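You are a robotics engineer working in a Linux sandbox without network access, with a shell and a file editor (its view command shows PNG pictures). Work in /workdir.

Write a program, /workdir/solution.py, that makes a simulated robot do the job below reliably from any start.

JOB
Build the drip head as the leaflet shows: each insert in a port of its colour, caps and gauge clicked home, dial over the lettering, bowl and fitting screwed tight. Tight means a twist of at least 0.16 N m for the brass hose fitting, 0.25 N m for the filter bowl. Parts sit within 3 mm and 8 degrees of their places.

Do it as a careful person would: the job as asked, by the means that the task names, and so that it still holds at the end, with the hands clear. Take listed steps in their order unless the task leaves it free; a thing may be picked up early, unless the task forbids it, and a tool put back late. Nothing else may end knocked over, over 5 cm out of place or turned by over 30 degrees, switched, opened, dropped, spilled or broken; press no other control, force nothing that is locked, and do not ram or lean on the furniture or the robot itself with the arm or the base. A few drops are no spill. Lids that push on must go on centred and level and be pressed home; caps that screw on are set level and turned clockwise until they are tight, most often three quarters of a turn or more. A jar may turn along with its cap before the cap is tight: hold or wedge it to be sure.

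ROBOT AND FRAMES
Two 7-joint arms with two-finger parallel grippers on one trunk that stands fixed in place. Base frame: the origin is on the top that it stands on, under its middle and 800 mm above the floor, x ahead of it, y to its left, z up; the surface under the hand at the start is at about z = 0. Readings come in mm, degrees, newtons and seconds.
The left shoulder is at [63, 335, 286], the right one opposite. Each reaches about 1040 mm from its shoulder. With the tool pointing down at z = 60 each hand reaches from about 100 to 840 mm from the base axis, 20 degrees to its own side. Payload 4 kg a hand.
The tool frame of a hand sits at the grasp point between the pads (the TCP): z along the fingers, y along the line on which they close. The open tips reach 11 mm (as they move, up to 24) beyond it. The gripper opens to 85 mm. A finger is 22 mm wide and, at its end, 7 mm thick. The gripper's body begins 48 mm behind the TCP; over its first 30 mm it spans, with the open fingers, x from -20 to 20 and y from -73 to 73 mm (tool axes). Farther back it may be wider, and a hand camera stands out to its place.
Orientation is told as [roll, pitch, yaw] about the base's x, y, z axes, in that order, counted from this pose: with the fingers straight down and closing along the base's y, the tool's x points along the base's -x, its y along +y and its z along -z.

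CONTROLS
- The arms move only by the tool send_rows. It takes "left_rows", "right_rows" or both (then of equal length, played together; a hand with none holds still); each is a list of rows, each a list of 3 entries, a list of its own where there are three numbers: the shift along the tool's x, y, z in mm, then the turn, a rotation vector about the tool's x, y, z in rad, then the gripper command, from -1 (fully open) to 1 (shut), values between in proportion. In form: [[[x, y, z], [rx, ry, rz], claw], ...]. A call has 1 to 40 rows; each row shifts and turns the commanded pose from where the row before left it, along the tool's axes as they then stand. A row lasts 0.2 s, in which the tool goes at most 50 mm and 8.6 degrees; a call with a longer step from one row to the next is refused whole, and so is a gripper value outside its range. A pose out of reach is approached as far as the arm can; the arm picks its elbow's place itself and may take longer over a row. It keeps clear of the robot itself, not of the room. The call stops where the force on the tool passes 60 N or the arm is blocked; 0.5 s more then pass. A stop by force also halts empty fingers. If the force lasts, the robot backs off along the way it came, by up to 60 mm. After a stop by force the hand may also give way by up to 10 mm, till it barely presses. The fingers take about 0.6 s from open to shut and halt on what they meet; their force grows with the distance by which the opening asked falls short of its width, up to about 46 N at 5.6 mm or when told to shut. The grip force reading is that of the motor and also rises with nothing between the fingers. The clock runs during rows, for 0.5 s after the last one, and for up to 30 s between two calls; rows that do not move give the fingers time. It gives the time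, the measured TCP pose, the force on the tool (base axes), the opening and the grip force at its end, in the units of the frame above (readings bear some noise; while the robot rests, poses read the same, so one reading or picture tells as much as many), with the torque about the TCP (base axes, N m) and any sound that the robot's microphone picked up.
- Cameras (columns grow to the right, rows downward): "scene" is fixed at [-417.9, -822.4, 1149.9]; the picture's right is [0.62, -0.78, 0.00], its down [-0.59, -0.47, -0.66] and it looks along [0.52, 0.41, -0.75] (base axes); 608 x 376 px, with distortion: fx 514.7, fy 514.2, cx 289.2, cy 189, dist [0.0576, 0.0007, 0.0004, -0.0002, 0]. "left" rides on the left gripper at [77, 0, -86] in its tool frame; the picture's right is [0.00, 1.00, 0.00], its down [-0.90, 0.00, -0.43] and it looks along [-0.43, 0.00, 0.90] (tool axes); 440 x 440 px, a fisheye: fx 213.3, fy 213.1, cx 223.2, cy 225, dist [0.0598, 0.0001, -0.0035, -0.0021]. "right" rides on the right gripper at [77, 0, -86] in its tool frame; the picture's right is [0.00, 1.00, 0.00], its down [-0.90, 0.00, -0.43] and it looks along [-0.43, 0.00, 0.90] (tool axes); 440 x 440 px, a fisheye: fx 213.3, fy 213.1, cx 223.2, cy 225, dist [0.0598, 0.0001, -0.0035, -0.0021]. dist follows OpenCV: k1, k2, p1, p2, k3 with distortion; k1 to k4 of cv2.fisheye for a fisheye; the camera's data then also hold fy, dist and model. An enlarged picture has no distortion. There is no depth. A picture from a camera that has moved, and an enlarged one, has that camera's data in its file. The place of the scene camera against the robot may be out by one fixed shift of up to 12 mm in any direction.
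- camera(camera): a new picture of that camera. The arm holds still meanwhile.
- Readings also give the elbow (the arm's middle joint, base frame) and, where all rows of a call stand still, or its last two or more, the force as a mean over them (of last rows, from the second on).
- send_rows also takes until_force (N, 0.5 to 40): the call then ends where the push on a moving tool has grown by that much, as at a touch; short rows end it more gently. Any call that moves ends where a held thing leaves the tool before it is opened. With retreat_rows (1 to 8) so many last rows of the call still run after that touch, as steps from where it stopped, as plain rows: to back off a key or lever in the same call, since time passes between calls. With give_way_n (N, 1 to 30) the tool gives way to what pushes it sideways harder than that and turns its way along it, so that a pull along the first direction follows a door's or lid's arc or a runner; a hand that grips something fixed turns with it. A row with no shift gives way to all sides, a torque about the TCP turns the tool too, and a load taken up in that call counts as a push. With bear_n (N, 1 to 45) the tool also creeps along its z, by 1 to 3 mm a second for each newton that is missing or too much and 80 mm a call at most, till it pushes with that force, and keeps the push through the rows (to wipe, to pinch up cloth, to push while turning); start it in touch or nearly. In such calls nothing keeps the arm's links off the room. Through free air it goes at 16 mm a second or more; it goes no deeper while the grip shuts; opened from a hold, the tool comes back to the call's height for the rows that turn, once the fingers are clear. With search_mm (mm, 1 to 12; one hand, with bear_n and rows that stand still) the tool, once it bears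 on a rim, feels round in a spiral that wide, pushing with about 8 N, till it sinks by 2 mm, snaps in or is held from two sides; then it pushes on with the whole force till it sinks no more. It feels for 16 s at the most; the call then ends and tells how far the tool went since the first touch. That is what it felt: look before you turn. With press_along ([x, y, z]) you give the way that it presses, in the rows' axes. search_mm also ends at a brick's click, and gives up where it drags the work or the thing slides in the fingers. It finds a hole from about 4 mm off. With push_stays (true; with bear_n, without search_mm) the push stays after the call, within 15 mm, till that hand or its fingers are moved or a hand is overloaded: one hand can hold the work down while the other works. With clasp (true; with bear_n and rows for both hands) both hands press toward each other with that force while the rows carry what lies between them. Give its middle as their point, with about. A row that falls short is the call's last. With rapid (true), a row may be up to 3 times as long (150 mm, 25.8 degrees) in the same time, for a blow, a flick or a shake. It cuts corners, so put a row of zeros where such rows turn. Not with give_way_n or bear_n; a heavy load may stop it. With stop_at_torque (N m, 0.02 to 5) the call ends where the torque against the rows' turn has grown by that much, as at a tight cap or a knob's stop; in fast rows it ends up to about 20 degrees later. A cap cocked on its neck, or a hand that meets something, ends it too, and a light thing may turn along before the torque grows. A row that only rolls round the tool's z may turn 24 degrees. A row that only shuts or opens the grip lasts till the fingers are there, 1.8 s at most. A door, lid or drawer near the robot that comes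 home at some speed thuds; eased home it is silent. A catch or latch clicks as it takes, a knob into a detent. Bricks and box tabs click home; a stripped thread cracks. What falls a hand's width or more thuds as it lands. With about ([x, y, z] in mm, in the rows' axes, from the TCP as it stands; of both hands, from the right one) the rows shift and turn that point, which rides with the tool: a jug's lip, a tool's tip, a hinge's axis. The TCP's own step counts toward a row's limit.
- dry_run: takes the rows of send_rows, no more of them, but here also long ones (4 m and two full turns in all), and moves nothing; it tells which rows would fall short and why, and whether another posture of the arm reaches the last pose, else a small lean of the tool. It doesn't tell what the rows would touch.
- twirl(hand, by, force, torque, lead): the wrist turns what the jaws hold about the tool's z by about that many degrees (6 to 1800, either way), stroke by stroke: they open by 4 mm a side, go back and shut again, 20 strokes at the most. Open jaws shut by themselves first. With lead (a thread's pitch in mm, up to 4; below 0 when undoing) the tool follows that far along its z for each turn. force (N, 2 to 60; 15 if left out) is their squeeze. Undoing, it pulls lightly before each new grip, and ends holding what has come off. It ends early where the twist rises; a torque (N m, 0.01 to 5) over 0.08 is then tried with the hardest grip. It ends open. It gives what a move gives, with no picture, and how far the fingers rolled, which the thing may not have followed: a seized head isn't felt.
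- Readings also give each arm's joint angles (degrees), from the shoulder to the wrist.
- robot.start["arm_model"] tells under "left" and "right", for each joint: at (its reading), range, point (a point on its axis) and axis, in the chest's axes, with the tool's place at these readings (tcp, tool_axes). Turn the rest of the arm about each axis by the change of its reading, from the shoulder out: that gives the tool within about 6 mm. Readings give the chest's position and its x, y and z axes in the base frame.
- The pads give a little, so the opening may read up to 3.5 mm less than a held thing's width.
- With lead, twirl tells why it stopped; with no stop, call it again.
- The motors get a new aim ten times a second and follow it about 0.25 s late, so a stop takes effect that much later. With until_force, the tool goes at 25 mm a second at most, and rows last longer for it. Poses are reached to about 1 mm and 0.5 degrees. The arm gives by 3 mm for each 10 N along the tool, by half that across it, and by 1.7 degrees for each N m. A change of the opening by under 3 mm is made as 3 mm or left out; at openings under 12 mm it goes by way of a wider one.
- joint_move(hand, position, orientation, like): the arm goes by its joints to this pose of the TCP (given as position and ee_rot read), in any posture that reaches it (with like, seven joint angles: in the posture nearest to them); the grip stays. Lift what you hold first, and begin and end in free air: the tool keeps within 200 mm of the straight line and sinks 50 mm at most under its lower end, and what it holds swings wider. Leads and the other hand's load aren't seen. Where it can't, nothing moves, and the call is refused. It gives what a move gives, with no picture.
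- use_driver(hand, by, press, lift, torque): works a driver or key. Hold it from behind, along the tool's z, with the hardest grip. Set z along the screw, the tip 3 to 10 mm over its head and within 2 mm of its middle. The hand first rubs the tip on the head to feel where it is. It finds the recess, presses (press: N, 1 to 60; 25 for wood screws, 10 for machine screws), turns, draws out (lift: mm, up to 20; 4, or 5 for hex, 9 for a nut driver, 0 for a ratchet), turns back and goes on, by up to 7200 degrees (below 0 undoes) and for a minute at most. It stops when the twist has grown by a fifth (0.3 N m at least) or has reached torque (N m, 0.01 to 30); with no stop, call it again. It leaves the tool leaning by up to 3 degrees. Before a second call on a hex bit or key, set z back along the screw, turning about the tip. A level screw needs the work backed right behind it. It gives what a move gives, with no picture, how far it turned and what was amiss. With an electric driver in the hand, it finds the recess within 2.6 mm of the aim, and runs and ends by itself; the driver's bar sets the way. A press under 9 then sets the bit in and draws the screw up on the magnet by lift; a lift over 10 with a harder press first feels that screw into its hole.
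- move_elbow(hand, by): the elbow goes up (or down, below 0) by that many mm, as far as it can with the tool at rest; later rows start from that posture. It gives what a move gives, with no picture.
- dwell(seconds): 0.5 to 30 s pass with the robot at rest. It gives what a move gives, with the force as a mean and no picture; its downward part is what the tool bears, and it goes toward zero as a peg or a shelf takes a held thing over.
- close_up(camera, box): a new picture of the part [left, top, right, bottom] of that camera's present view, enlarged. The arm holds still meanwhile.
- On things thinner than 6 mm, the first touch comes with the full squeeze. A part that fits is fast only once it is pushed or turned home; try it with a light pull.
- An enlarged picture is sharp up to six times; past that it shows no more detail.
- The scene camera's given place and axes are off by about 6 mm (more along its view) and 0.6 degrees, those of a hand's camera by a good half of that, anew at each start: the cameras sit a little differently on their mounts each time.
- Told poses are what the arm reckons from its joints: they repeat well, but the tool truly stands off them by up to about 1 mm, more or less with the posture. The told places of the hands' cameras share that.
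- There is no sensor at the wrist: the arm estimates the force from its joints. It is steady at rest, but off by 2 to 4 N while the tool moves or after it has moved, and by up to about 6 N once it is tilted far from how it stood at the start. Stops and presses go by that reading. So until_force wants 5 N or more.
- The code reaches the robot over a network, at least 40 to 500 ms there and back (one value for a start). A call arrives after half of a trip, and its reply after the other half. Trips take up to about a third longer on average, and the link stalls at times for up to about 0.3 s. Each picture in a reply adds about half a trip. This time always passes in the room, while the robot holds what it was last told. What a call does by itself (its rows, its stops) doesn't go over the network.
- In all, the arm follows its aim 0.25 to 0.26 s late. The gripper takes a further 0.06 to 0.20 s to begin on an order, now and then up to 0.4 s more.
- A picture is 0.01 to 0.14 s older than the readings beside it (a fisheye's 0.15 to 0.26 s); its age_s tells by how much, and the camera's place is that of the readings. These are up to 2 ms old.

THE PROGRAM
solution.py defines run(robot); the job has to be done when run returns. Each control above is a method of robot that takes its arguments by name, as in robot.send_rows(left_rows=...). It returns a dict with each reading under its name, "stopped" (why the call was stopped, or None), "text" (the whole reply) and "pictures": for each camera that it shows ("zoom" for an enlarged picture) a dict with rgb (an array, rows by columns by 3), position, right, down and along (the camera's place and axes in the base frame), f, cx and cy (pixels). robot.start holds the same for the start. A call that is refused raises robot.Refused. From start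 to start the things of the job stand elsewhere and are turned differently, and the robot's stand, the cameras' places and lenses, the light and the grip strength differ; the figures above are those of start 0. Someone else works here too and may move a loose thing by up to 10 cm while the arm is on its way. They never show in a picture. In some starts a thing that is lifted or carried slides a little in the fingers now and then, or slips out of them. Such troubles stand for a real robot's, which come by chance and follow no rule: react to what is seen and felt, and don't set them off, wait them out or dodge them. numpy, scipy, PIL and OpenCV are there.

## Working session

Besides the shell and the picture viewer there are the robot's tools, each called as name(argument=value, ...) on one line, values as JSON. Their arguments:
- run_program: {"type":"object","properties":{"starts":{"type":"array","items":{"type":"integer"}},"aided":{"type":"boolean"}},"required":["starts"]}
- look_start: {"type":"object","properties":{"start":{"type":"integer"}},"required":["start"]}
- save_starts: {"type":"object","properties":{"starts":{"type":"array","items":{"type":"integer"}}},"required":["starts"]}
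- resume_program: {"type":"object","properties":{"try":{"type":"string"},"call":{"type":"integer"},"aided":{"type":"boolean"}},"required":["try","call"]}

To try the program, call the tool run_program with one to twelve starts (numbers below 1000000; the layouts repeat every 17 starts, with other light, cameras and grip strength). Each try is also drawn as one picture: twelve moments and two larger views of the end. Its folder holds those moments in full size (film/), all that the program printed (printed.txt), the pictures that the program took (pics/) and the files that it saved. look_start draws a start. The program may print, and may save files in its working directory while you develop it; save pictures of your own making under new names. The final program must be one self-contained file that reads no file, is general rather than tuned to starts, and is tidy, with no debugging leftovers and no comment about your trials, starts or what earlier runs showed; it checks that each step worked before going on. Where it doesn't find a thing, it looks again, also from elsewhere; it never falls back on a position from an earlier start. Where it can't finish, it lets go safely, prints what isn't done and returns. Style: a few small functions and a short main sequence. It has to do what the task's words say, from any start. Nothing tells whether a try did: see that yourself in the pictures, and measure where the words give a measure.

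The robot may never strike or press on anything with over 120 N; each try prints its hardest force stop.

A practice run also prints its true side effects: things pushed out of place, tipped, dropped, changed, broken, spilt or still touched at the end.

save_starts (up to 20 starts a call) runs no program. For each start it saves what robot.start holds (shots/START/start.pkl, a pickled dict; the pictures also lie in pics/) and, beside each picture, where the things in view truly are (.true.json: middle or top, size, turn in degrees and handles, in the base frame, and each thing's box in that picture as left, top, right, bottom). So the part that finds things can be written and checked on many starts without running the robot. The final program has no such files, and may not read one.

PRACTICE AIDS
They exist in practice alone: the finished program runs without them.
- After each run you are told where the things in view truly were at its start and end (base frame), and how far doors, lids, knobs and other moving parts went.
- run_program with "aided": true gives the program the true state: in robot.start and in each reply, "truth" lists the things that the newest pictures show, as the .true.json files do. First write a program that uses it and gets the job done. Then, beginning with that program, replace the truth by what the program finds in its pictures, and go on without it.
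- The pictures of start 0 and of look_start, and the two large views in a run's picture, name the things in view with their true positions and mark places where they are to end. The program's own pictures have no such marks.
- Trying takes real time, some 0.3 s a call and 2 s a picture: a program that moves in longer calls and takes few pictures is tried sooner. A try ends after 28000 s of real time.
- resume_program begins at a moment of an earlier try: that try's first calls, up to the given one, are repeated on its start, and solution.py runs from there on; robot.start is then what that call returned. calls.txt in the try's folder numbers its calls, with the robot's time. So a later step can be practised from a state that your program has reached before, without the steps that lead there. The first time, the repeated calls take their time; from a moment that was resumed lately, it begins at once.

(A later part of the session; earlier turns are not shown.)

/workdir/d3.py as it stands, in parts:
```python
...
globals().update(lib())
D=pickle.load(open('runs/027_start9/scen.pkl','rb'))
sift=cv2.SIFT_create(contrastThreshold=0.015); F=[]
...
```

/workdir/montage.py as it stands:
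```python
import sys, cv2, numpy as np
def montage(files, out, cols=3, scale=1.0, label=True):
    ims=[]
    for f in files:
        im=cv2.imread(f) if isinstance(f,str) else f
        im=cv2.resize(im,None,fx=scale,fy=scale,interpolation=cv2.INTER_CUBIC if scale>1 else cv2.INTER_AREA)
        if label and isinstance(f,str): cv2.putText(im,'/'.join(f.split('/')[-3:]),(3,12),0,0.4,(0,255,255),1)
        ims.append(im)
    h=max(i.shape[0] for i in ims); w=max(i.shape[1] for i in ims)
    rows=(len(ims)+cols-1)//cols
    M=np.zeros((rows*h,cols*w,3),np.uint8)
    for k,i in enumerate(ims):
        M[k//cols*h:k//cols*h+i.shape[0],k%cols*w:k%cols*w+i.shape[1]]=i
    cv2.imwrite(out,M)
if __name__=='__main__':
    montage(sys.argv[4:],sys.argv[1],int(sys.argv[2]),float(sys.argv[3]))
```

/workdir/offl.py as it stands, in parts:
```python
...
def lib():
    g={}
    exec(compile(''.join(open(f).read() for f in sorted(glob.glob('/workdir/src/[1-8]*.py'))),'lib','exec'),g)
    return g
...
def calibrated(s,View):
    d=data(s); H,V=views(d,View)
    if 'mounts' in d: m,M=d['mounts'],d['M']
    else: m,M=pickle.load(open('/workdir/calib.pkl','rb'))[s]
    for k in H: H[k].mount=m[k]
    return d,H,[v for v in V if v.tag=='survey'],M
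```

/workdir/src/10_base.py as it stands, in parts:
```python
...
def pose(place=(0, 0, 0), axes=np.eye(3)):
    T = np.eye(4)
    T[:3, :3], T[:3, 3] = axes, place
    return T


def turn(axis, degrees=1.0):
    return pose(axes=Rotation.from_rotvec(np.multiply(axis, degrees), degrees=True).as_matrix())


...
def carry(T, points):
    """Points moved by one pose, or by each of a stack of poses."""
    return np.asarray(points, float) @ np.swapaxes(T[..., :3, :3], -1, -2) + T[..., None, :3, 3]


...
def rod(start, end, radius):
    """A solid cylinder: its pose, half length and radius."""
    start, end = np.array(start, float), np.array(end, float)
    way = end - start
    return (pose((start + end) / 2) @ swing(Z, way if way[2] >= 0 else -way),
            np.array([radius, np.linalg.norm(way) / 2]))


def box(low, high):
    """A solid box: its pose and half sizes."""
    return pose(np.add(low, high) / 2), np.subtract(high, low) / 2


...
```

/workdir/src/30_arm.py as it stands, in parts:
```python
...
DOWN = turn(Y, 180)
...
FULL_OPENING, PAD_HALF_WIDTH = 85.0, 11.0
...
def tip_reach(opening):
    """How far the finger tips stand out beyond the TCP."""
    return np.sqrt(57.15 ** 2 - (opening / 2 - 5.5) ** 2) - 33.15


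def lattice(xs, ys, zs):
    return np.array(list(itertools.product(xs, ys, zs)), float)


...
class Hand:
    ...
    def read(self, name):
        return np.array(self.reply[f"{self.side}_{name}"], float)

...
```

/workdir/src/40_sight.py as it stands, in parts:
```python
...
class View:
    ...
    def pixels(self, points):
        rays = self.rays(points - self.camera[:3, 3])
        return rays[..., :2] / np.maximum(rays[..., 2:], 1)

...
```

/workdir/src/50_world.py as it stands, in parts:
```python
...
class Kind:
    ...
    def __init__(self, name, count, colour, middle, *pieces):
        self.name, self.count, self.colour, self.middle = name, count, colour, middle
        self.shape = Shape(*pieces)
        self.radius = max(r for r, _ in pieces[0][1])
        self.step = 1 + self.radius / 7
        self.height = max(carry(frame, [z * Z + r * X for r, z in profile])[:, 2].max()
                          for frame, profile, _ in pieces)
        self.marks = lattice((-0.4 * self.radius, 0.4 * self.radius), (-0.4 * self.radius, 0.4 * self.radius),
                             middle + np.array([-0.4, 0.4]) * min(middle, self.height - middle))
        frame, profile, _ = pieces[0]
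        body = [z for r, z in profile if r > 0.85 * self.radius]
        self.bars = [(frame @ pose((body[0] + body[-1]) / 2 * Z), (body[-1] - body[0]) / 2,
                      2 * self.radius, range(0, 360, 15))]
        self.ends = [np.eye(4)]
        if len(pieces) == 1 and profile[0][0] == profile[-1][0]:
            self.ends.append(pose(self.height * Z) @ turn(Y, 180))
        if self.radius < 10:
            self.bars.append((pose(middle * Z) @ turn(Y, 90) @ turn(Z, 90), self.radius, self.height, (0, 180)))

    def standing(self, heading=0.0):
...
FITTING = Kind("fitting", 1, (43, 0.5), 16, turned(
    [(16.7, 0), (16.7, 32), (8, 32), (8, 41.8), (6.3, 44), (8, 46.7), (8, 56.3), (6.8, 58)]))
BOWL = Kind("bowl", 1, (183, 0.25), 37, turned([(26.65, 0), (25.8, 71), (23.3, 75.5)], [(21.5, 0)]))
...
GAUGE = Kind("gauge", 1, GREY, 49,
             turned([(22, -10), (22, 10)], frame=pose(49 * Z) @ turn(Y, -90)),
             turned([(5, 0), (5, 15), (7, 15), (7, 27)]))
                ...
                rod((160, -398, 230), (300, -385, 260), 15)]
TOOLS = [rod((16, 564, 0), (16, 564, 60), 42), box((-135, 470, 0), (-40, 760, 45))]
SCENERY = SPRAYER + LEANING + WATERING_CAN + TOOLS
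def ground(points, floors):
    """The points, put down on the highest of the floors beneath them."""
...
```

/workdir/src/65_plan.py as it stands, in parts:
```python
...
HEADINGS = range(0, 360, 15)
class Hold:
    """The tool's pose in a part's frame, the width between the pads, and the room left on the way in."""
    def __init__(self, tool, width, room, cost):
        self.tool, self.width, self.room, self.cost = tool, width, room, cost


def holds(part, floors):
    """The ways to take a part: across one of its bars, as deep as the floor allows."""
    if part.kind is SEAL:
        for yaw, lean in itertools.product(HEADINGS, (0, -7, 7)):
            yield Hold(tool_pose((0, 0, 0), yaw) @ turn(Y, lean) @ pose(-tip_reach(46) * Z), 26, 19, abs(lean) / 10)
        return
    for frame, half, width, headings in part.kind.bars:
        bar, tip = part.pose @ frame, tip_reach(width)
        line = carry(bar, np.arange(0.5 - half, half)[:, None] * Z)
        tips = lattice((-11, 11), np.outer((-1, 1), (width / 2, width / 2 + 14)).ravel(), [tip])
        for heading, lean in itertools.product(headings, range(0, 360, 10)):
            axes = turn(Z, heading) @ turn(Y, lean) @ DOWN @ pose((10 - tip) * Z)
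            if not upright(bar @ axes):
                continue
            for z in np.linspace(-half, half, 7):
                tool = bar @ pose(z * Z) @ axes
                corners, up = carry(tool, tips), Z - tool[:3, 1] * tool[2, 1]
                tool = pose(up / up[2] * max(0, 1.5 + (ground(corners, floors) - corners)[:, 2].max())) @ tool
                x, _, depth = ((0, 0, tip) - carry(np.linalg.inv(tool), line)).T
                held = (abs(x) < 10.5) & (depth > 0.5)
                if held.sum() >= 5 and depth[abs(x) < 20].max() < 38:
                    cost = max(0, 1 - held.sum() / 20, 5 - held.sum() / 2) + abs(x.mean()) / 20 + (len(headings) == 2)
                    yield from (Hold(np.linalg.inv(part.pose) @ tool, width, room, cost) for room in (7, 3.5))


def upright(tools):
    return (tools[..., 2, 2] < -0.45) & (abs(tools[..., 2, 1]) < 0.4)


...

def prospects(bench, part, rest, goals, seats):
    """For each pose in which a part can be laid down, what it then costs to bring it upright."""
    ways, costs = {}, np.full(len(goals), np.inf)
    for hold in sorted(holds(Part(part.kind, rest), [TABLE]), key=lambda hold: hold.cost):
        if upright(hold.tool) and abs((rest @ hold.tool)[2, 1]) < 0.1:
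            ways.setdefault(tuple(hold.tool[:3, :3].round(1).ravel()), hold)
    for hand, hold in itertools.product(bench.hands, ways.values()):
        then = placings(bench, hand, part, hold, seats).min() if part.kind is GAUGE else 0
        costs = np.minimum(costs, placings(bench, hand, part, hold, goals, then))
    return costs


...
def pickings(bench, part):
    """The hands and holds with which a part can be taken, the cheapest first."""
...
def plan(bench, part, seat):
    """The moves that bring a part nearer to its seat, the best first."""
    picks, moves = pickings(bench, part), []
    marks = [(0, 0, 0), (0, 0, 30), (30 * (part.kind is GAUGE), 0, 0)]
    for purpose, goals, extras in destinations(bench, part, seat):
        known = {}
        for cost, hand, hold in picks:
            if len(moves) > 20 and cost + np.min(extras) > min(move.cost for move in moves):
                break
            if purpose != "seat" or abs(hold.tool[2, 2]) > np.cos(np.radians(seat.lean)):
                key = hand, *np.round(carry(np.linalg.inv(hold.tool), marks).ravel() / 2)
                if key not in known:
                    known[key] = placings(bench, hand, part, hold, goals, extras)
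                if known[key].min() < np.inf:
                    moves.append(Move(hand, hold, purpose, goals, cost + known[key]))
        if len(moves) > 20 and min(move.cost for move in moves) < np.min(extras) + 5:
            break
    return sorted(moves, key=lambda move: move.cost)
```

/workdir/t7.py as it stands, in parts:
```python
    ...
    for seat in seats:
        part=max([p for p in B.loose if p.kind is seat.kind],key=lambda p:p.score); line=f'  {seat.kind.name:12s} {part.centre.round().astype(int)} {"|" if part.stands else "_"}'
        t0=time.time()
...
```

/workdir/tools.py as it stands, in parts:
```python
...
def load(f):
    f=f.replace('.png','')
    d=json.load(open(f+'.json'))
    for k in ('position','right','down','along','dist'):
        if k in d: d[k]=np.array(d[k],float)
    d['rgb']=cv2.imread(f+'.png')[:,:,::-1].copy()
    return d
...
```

View /workdir/v/a.png

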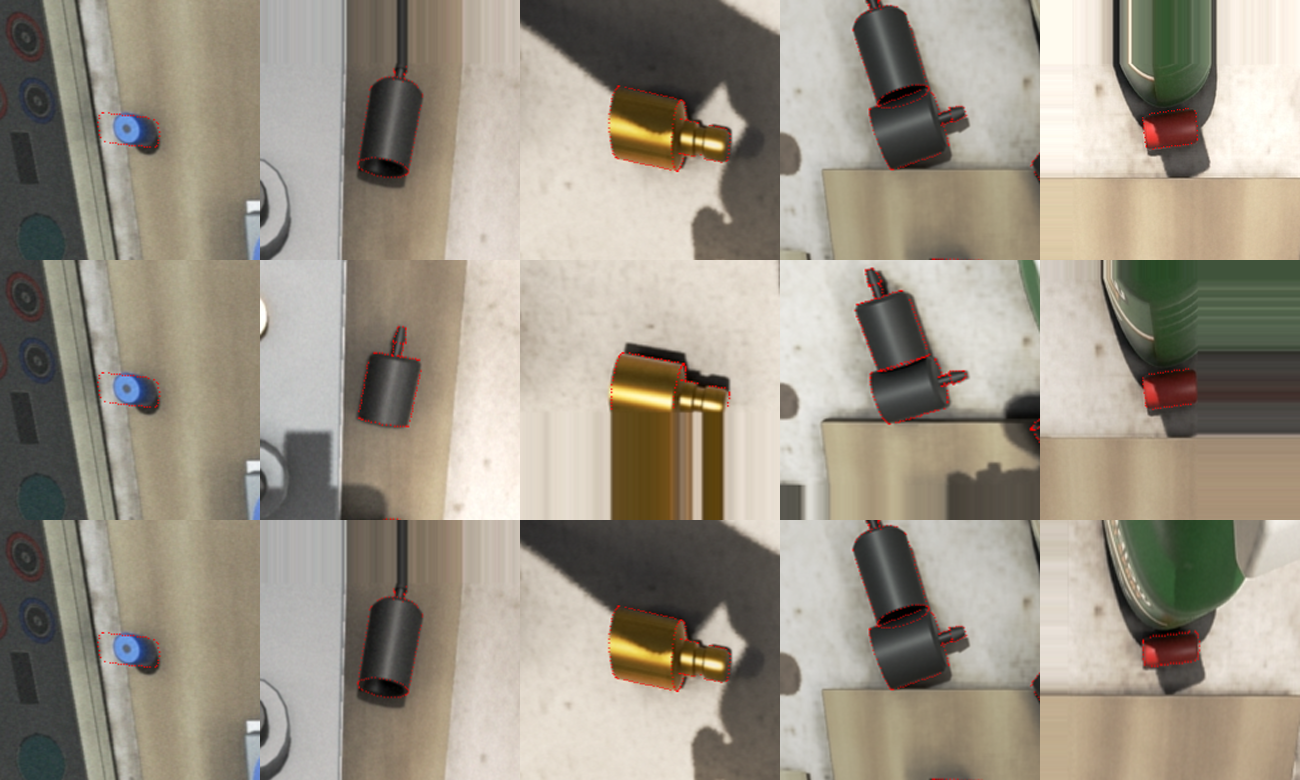

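```bash
cd /workdir && cat > d6.py <<'EOF'
from offl import *
globals().update(lib())
D=pickle.load(open('runs/027_start9/scen.pkl','rb'))
ims=[]
def rect(pix,rgb,z):
    G=lattice(np.arange(250,-250,-1.),np.arange(850,350,-1.),[z]); u=pix(G).reshape(500,500,2).astype(np.float32)
    im=cv2.remap(rgb[:,:,::-1].astype(np.uint8),u,None,cv2.INTER_LINEAR)
    for k in range(0,500,50):
        cv2.line(im,(k,0),(k,499),(255,0,255),1) if k%100==50 else 0; cv2.line(im,(0,k),(499,k),(255,0,255),1) if k%100==50 else 0
        cv2.putText(im,str(850-k),(k,10),0,0.35,(0,0,255)); cv2.putText(im,str(250-k),(0,k),0,0.35,(0,0,255))
    return im
for k in (3,6):
    d=D[k]; p=d['pic']
    def pr(Q):
        q=carry(np.linalg.inv(d['cam']),Q); return q[:,:2]/q[:,2:]*p['f']+(p['cx'],p['cy'])
    ims.append(rect(pr,p['rgb'],10))
for s in (10,9):
    d,H,V,M=calibrated(s,View); out=np.zeros((500,500,3),np.uint8)
    for v in V: out=np.where(out.any(-1,keepdims=True)&(out.min(-1,keepdims=True)>0),out,rect(lambda Q:v.pixels(carry(M,Q)),v.rgb,10))
    ims.append(out)
montage(ims,'v/a.png',2)
EOF
python3 d6.py
```

```text
(no output)
```

View /workdir/v/a.png

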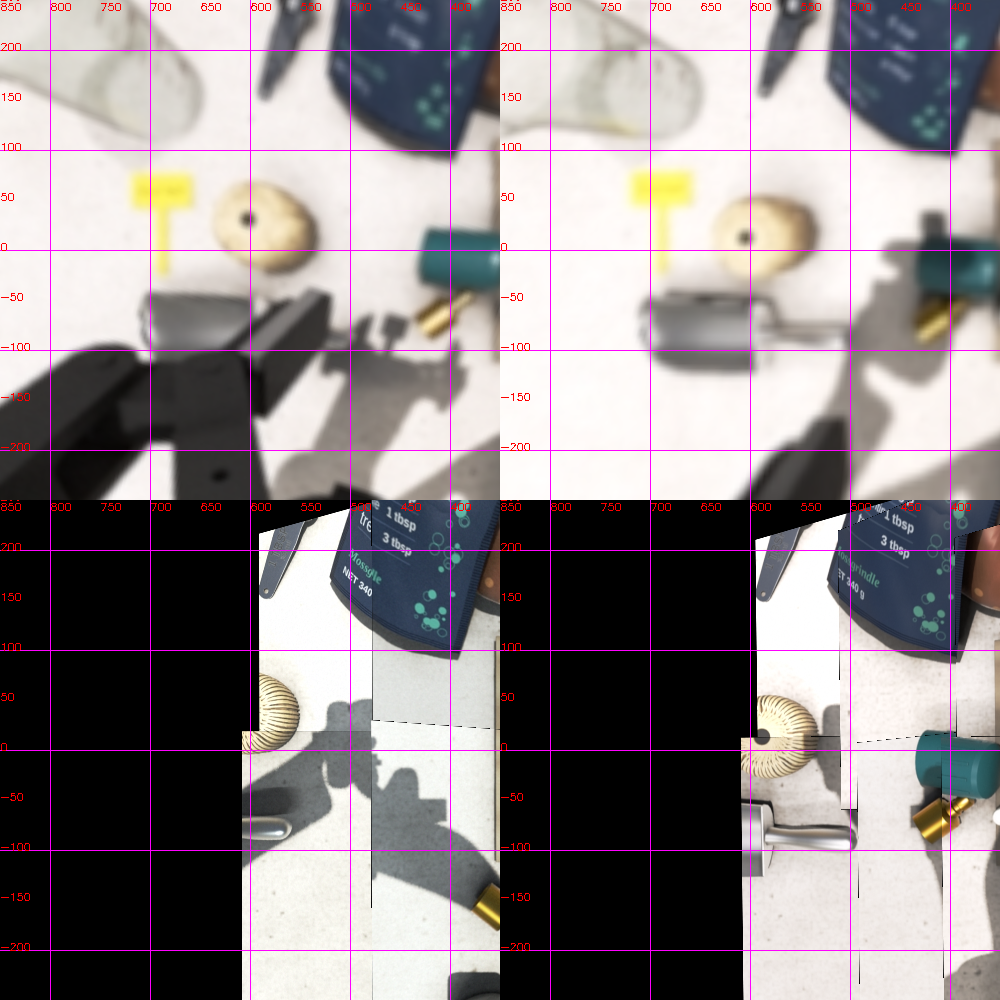

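```bash
cd /workdir && python3 - <<'EOF'
def sub(f,a,b):
    s=open(f).read(); assert s.count(a)==1,(f,a,s.count(a)); open(f,'w').write(s.replace(a,b))
f='src/50_world.py'
sub(f,'TOOLS = [rod((16, 564, 0), (16, 564, 60), 42), box((-135, 470, 0), (-40, 760, 45))]',
 'TOOLS = [rod((22, 578, 0), (22, 578, 60), 46), box((-102, 497, 0), (-68, 600, 35)), box((-130, 570, 0), (-40, 790, 45))]')
sub(f,'''        self.bars = [(frame @ pose((body[0] + body[-1]) / 2 * Z), (body[-1] - body[0]) / 2,
                      2 * self.radius, range(0, 360, 15))]
''','''        self.bars = [(frame @ pose((body[0] + body[-1]) / 2 * Z), (body[-1] - body[0]) / 2, 2 * self.radius)]
''')
sub(f,'''        if self.radius < 10:
            self.bars.append((pose(middle * Z) @ turn(Y, 90) @ turn(Z, 90), self.radius, self.height, (0, 180)))
''','''        if len(pieces) == 1:
            self.bars.append((pose(self.height / 2 * Z) @ turn(Y, 90) @ turn(Z, 90), max(profile[-1][0], 3), self.height))
''')
f='src/65_plan.py'
s=open(f).read()
i=s.index('    for frame, half, width, headings in'); j=s.index('def upright')
s=s[:i]+'''    for endwise, (frame, half, width) in enumerate(part.kind.bars):
        bar, tip = part.pose @ frame, tip_reach(width)
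        line = carry(bar, np.arange(0.5 - half, half)[:, None] * Z)
        tips = lattice((-11, 11), np.outer((-1, 1), (width / 2, width / 2 + 14)).ravel(), [tip])
        offsets = lattice((0, -3, 3, -6, 6) if endwise else [0], [0], np.linspace(-half, half, 7))
        for heading, lean in itertools.product((0, 180) if endwise else HEADINGS, range(0, 360, 10)):
            centred = turn(Z, heading) @ turn(Y, lean) @ DOWN @ pose((10 - tip) * Z)
            if upright(bar @ centred):
                for tool in off_floor(bar @ np.array([pose(offset) for offset in offsets]) @ centred, tips, floors):
                    cost = looseness(carry(np.linalg.inv(tool), line) - tip * Z) + endwise
                    yield from (Hold(np.linalg.inv(part.pose) @ tool, width, room, cost) for room in (7, 3.5)
                                if cost < np.inf and width + 2 * room < FULL_OPENING)


def off_floor(tools, tips, floors):
    """The tool poses, lifted along their pads till the finger tips clear the floor."""
    corners = carry(tools, tips)
    depths = ground(corners.reshape(-1, 3), floors).reshape(corners.shape) - corners
    up = Z - tools[0, :3, 1] * tools[0, 2, 1]
    return [pose(up / up[2] * max(0, depth + 1.5)) @ tool for tool, depth in zip(tools, depths[..., 2].max(1))]


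def looseness(line):
    """How poor a hold is whose line of touch has these points, a millimetre apart, told from the tips."""
    x, _, depth = -line.T
    length = np.sum((abs(x) < 10.5) & (depth > 0.5))
    if length < 5 or depth[abs(x) < 20].max() > 38:
        return np.inf
    return max(0, 1 - length / 20, 5 - length / 2) + abs(x.mean()) / 20


'''+s[j:]
s=s.replace('def prospects(bench, part, rest, goals, seats):','def prospects(bench, part, rest, goals, seats):')
s=s.replace('''        if upright(hold.tool) and abs((rest @ hold.tool)[2, 1]) < 0.1:''','''        if upright(hold.tool) and abs((rest @ hold.tool)[2, 1]) < 0.1 and (part.kind is not GAUGE or hold.fits(GAUGE)):''')
s=s.replace('''            if purpose != "seat" or abs(hold.tool[2, 2]) > np.cos(np.radians(seat.lean)):''','''            if purpose != "seat" or hold.fits(part.kind):''')
s=s.replace('''        self.tool, self.width, self.room, self.cost = tool, width, room, cost
''','''        self.tool, self.width, self.room, self.cost = tool, width, room, cost

    def fits(self, kind):
        """Whether the tool is near enough to the part's axis to fit the part from this hold."""
        return abs(self.tool[2, 2]) > np.cos(np.radians(3 if kind in (FITTING, BOWL) else 43))
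''')
open(f,'w').write(s)
sub('t7.py',"part=max([p for p in B.loose if p.kind is seat.kind],key=lambda p:p.score);","part=min([p for p in B.loose if p.kind is seat.kind],key=lambda p:([c for c,_,_ in pickings(B,p)]+[99])[0]);")
EOF
(python3 t7.py 9 0 2 4 6 8 > o0.txt &  python3 t7.py 10 1 3 5 7 >o1.txt; wait); cat o0.txt o1.txt | grep -E "start|NONE|AX|r3.5|gauge|lay.*lay" | cut -c1-170
```

```text
Still running in the background as job /tmp/bash_jobs.1000/b8ca17c8e699 (pid 4942).
```

```bash
cd /workdir && cat exp/m8.py; cut -c1-230 runs/021_start0/printed.txt | tail -22; grep -n "twirl\|seal" exp/m5.py | head -20
```

```text
def extra(h):
    r=h.reply
    print('    ',r['clock'],{k:v for k,v in r.items() if not k.startswith(('left_','right_','chest','clock','left j','right j','text','pictures','truth','stopped'))})
def run(robot):
    H=setup(robot); L,R=H['left'],H['right']
    L.asked=22
    snap(L,L.pose[:3,3]-30*Z); show(L,'begin'); extra(L)
    for f in (15,25,32,38,45,45):
        L.note(robot.send_rows(left_rows=[[[0,0,0],[0,0,0],1-2*22/85]]*5,bear_n=f)); show(L,'bear%d'%f); extra(L); print([t for t in tr(L,'cap') if t[0][2]>60])
    L.send([L.aim],touching=True); show(L,'still')
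    L.send([raised(L.aim,5)],step=1,touching=True); show(L,'pull')
    L.grip(42); show(L,'open'); L.move(raised(L.aim,50)); print([t for t in tr(L,'cap') if t[0][2]>60])
bear15 pos [ 323.  -306.8   84.5] aim [ 322.9 -306.5   84.7] rot [ 0.   0.  -0.1] F [-1.6  5.1 15.2] M [0.24 0.31 0.26] op 28.0 gf 40.5 stop  | 
     270.8 {}
[([323.0, -307.0, 74.0], 0, -90.0)]
bear25 pos [ 322.9 -306.8   84.1] aim [ 322.9 -306.5   84.7] rot [-0.2 -0.2 -0.1] F [-2.7  8.2 25. ] M [0.34 0.32 0.25] op 28.0 gf 40.2 stop  | 
     272.4 {}
[([323.0, -307.0, 74.0], 0, -90.0)]
bear32 pos [ 323.6 -306.2   76.1] aim [ 323.6 -306.2   76.1] rot [-0.2 -0.2 -0.1] F [-3.2  8.4 27.6] M [0.38 0.19 0.29] op 28.0 gf 40.1 stop  | heard: snap
     274.1 {'heard': 'snap'}
[([323.0, -306.0, 73.0], 0, -90.0)]
bear38 pos [ 324.4 -307.6   72.6] aim [ 324.4 -307.6   72.6] rot [ 0.   0.  -0.1] F [-4.8 12.8 37.5] M [-0.08  0.12  0.31] op 28.0 gf 40.3 stop  | 
     275.7 {}
[([323.0, -308.0, 73.0], 0, -90.0)]
bear45 pos [ 324.5 -308.1   72.7] aim [ 324.4 -307.6   72.6] rot [ 0.  -0.1 -0.1] F [-3.8 11.8 44.9] M [1.03 0.4  0.28] op 28.0 gf 40.4 stop  | 
     277.4 {}
[([323.0, -308.0, 73.0], 0, -90.0)]
bear45 pos [ 324.7 -308.3   72.7] aim [ 324.4 -307.6   72.6] rot [ 0.  -0.1 -0.1] F [-4.7 12.5 47.1] M [0.88 0.39 0.18] op 28.0 gf 40.3 stop  | 
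     279.0 {}
[([323.0, -308.0, 73.0], 0, -90.0)]
still pos [ 324.7 -308.3   72.7] aim [ 324.4 -307.6   72.6] rot [ 0.  -0.1 -0.1] F [-4.5 12.  46.2] M [1.06 0.37 0.19] op 28.0 gf 39.7 stop  | 
pull pos [ 324.8 -308.6   72.8] aim [ 324.4 -307.6   77.6] rot [ 0.  -0.1 -0.1] F [-2.6  7.8 39.4] M [1.31 0.35 0.31] op 28.0 gf 39.7 stop  | 
open pos [ 324.7 -308.6   72.5] aim [ 324.4 -307.6   77.6] rot [ 0.   0.  -0.1] F [-0.3 -3.3  0.8] M [0.48 0.03 0.26] op 41.6 gf 0.1 stop  | 
[([323.0, -308.0, 73.0], 0, -90.0)]
6:    L.move(raised(P,18),step=5); L.grip(33); show(L,'relax'); print(tr(L,'seal'))
7:    L.send([P],step=3,until_force=6); show(L,'seat'); snap(L,boss+70*Z,names=['seal'])
8:    L.grip(60); show(L,'open'); print(tr(L,'seal')); snap(L,boss+55*Z,names=['seal'])
11:        L.send([tool_pose(boss+(45+tip_reach(42))*Z)],step=3,until_force=f); show(L,'press%d'%f); print(L.pose[2,3]-tip_reach(42),tr(L,'seal'))
12:    L.move(raised(P,50)); snap(L,boss+55*Z,names=['seal'])
30:        r=L.note(robot.twirl(hand='left',by=720,force=30,torque=0.4,lead=3)); show(L,'twirl'); print(tr(L,'seal'))
```

```bash
cat /tmp/bash_jobs.1000/b8ca17c8e699/stdout /tmp/bash_jobs.1000/b8ca17c8e699/stderr; cd /workdir; cat exp/m5.py | head -14; grep -h "seat\|open\|press\|relax" runs/01[5-7]_start0/printed.txt | cut -c1-200 | head -24
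```

```text
start 9
  fitting      [231 454  17] _ >stand r 12.3 t33d/60u r3.5[117 -79] >seat l 1.0 t0/0 r7 8s
  red insert   [ 258 -327    7] _ >lay l 15.8 t30d/30d r7 AX[ 259 -272] >seat l 7.8 t50u/40d r7 4s
  gauge        [221 264  23] _ >lay r 13.0 t0/0 r7[200 238] >seat l 4.4 t50u/40d r7 9s
start 0
  blue insert  [ 409 -368    7] _ NONE 1s
  gauge        [362  67  62] | >seat l 2.3 t15/15 r7 4s
start 2
  blue insert  [ 180 -676    7] _ >lay r 12.5 t0/0 r3.5[ 238 -678] >stand r 13.1 t30d/60u r7[ 374 -600] >seat r 2.4 t0/0 r7 9s
  cap          [ 225 -324   27] _ >lay l 14.4 t0/0 r7 AX[141 -31] >seat r 5.9 t52u/40d r7 4s
  gauge        [ 226 -137   23] _ >seat r 4.5 t50u/40d r7 4s
start 4
  gauge        [301 203  10] _ >lay r 15.5 t1/0 r7[284 308] >seat r 4.3 t50u/40d r7 4s
start 6
  cap          [ 359 -722   14] _ >lay r 14.9 t30u/30u r7 AX[ 241 -603] >seat r 7.7 t52d/40u r7 5s
  gauge        [ 301 -143   23] _ >lay r 13.4 t8d/10d r7[286 108] >seat r 4.2 t50u/40d r7 10s
start 8
  gauge        [281 -32  23] _ >seat r 9.2 t50d/42u r7 2s
start 10
  blue insert  [ 154 -665    7] _ >stand r 10.3 t30d/60u r3.5[ 148 -765] >seat r 2.4 t0/0 r7 6s
  cap          [ 218 -319   27] _ >seat r 9.1 t51d/40u r3.5 4s
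  gauge        [ 363 -133   62] | >seat r 2.5 t15/15 r7 2s
start 1
  strainer     [211 247  27] | >stand r 10.2 t20u/20u r3.5[149  45] >seat l 2.9 t0/0 r7 8s
  gauge        [310 360  10] _ >lay r 14.1 t19u/20u r7[190 145] >seat l 4.3 t50u/40d r7 8s
start 3
  gauge        [190  32  23] _ >lay r 13.5 t10u/10u r7[98 65] >seat r 4.4 t50u/40d r7 9s
start 5
  gauge        [268 115  10] _ >lay l 13.3 t0/0 r7[286 207] >seat r 4.2 t50u/40d r7 4s
start 7
  gauge        [ 269 -430   49] | NONE 2s
def run(robot):
    H=setup(robot); L,R=H['left'],H['right']
    sy=145; S=scenery(sy); L.asked=20
    c=np.array([298,sy,24.]); boss=np.array([298.3,sy-228,0]); sock=np.array([298.3,sy-304.5,0])
    P=tool_pose(boss+(68.5+23.5)*Z)
    L.move(raised(P,18),step=5); L.grip(33); show(L,'relax'); print(tr(L,'seal'))
    L.send([P],step=3,until_force=6); show(L,'seat'); snap(L,boss+70*Z,names=['seal'])
    L.grip(60); show(L,'open'); print(tr(L,'seal')); snap(L,boss+55*Z,names=['seal'])
    L.move(raised(P,10)); L.grip(42)
    for f in (6,10,15,20):
        L.send([tool_pose(boss+(45+tip_reach(42))*Z)],step=3,until_force=f); show(L,'press%d'%f); print(L.pose[2,3]-tip_reach(42),tr(L,'seal'))
    L.move(raised(P,50)); snap(L,boss+55*Z,names=['seal'])
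    p=np.array([203,-18,38.])
    G=tool_pose([p[0],p[1],p[2]+25+tip_reach(27)-25],0)
relax pos [298.3 -82.8 110.3] aim [298.3 -83.  110. ] rot [ 0.  -0.1  0. ] F [ 0.8 -1.4  1.4] M [0.24 0.26 0.23] op 33.6 gf 0.2 stop  | 
seat pos [298.6 -84.   93.7] aim [298.3 -83.   92. ] rot [-0.1 -0.1  0. ] F [-0.5 -0.6  4.7] M [0.09 0.17 0.3 ] op 33.6 gf 0.6 stop  | 
open pos [298.4 -83.4  92. ] aim [298.3 -83.   92. ] rot [-0.1  0.   0. ] F [-0.9 -0.9  1.7] M [0.17 0.05 0.25] op 60.4 gf 0.1 stop  | 
press6 pos [298.  -83.7  90.4] aim [298.  -83.7  90.4] rot [-0.1  0.   0. ] F [ 0.9 -0.4  1.6] M [0.24 0.1  0.19] op 42.4 gf 0.0 stop stopped in row 6 (left hand): the force on the tool changed by as 
press10 pos [298.6 -83.9  85.3] aim [298.6 -83.9  85.3] rot [-0.2 -0.1  0. ] F [-0.5 -2.2 -0.5] M [ 0.4  -0.06  0.16] op 42.4 gf 0.1 stop stopped in row 5 (left hand): the force on the tool changed by
press15 pos [298.2 -83.4  77.2] aim [298.2 -83.4  77.2] rot [0.1 0.2 0. ] F [-2.1 -0.7  2. ] M [ 0.13 -0.2   0.19] op 42.8 gf 0.7 stop stopped in row 7 (left hand): the force on the tool changed by as
press20 pos [298.3 -83.5  77.3] aim [298.3 -83.5  77.3] rot [ 0.1  0.  -0.1] F [-0.4 -1.   1. ] M [ 0.09 -0.07  0.16] op 41.2 gf 0.2 stop stopped in row 4 (left hand): the force on the tool changed by
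bowl seat pos [297.6 -82.9 121.4] aim [297.6 -82.9 121.4] rot [ 0.   0.  -0.1] F [-0.2 -2.9  1.4] M [0.49 0.11 0.23] op 54.0 gf 44.4 stop stopped in row 8 (left hand): the force on the tool changed by
[('brass hose fitting', [167.0, 206.0, 17.0], [34.0, 34.0, 58.0], -72.0), ('filter bowl', [300.0, -82.0, 92.0], [54.0, 54.0, 75.0], -81.0), ('pressure gauge', [363.0, 67.0, 48.0], [44.0, 20.0, 70.0], 
```

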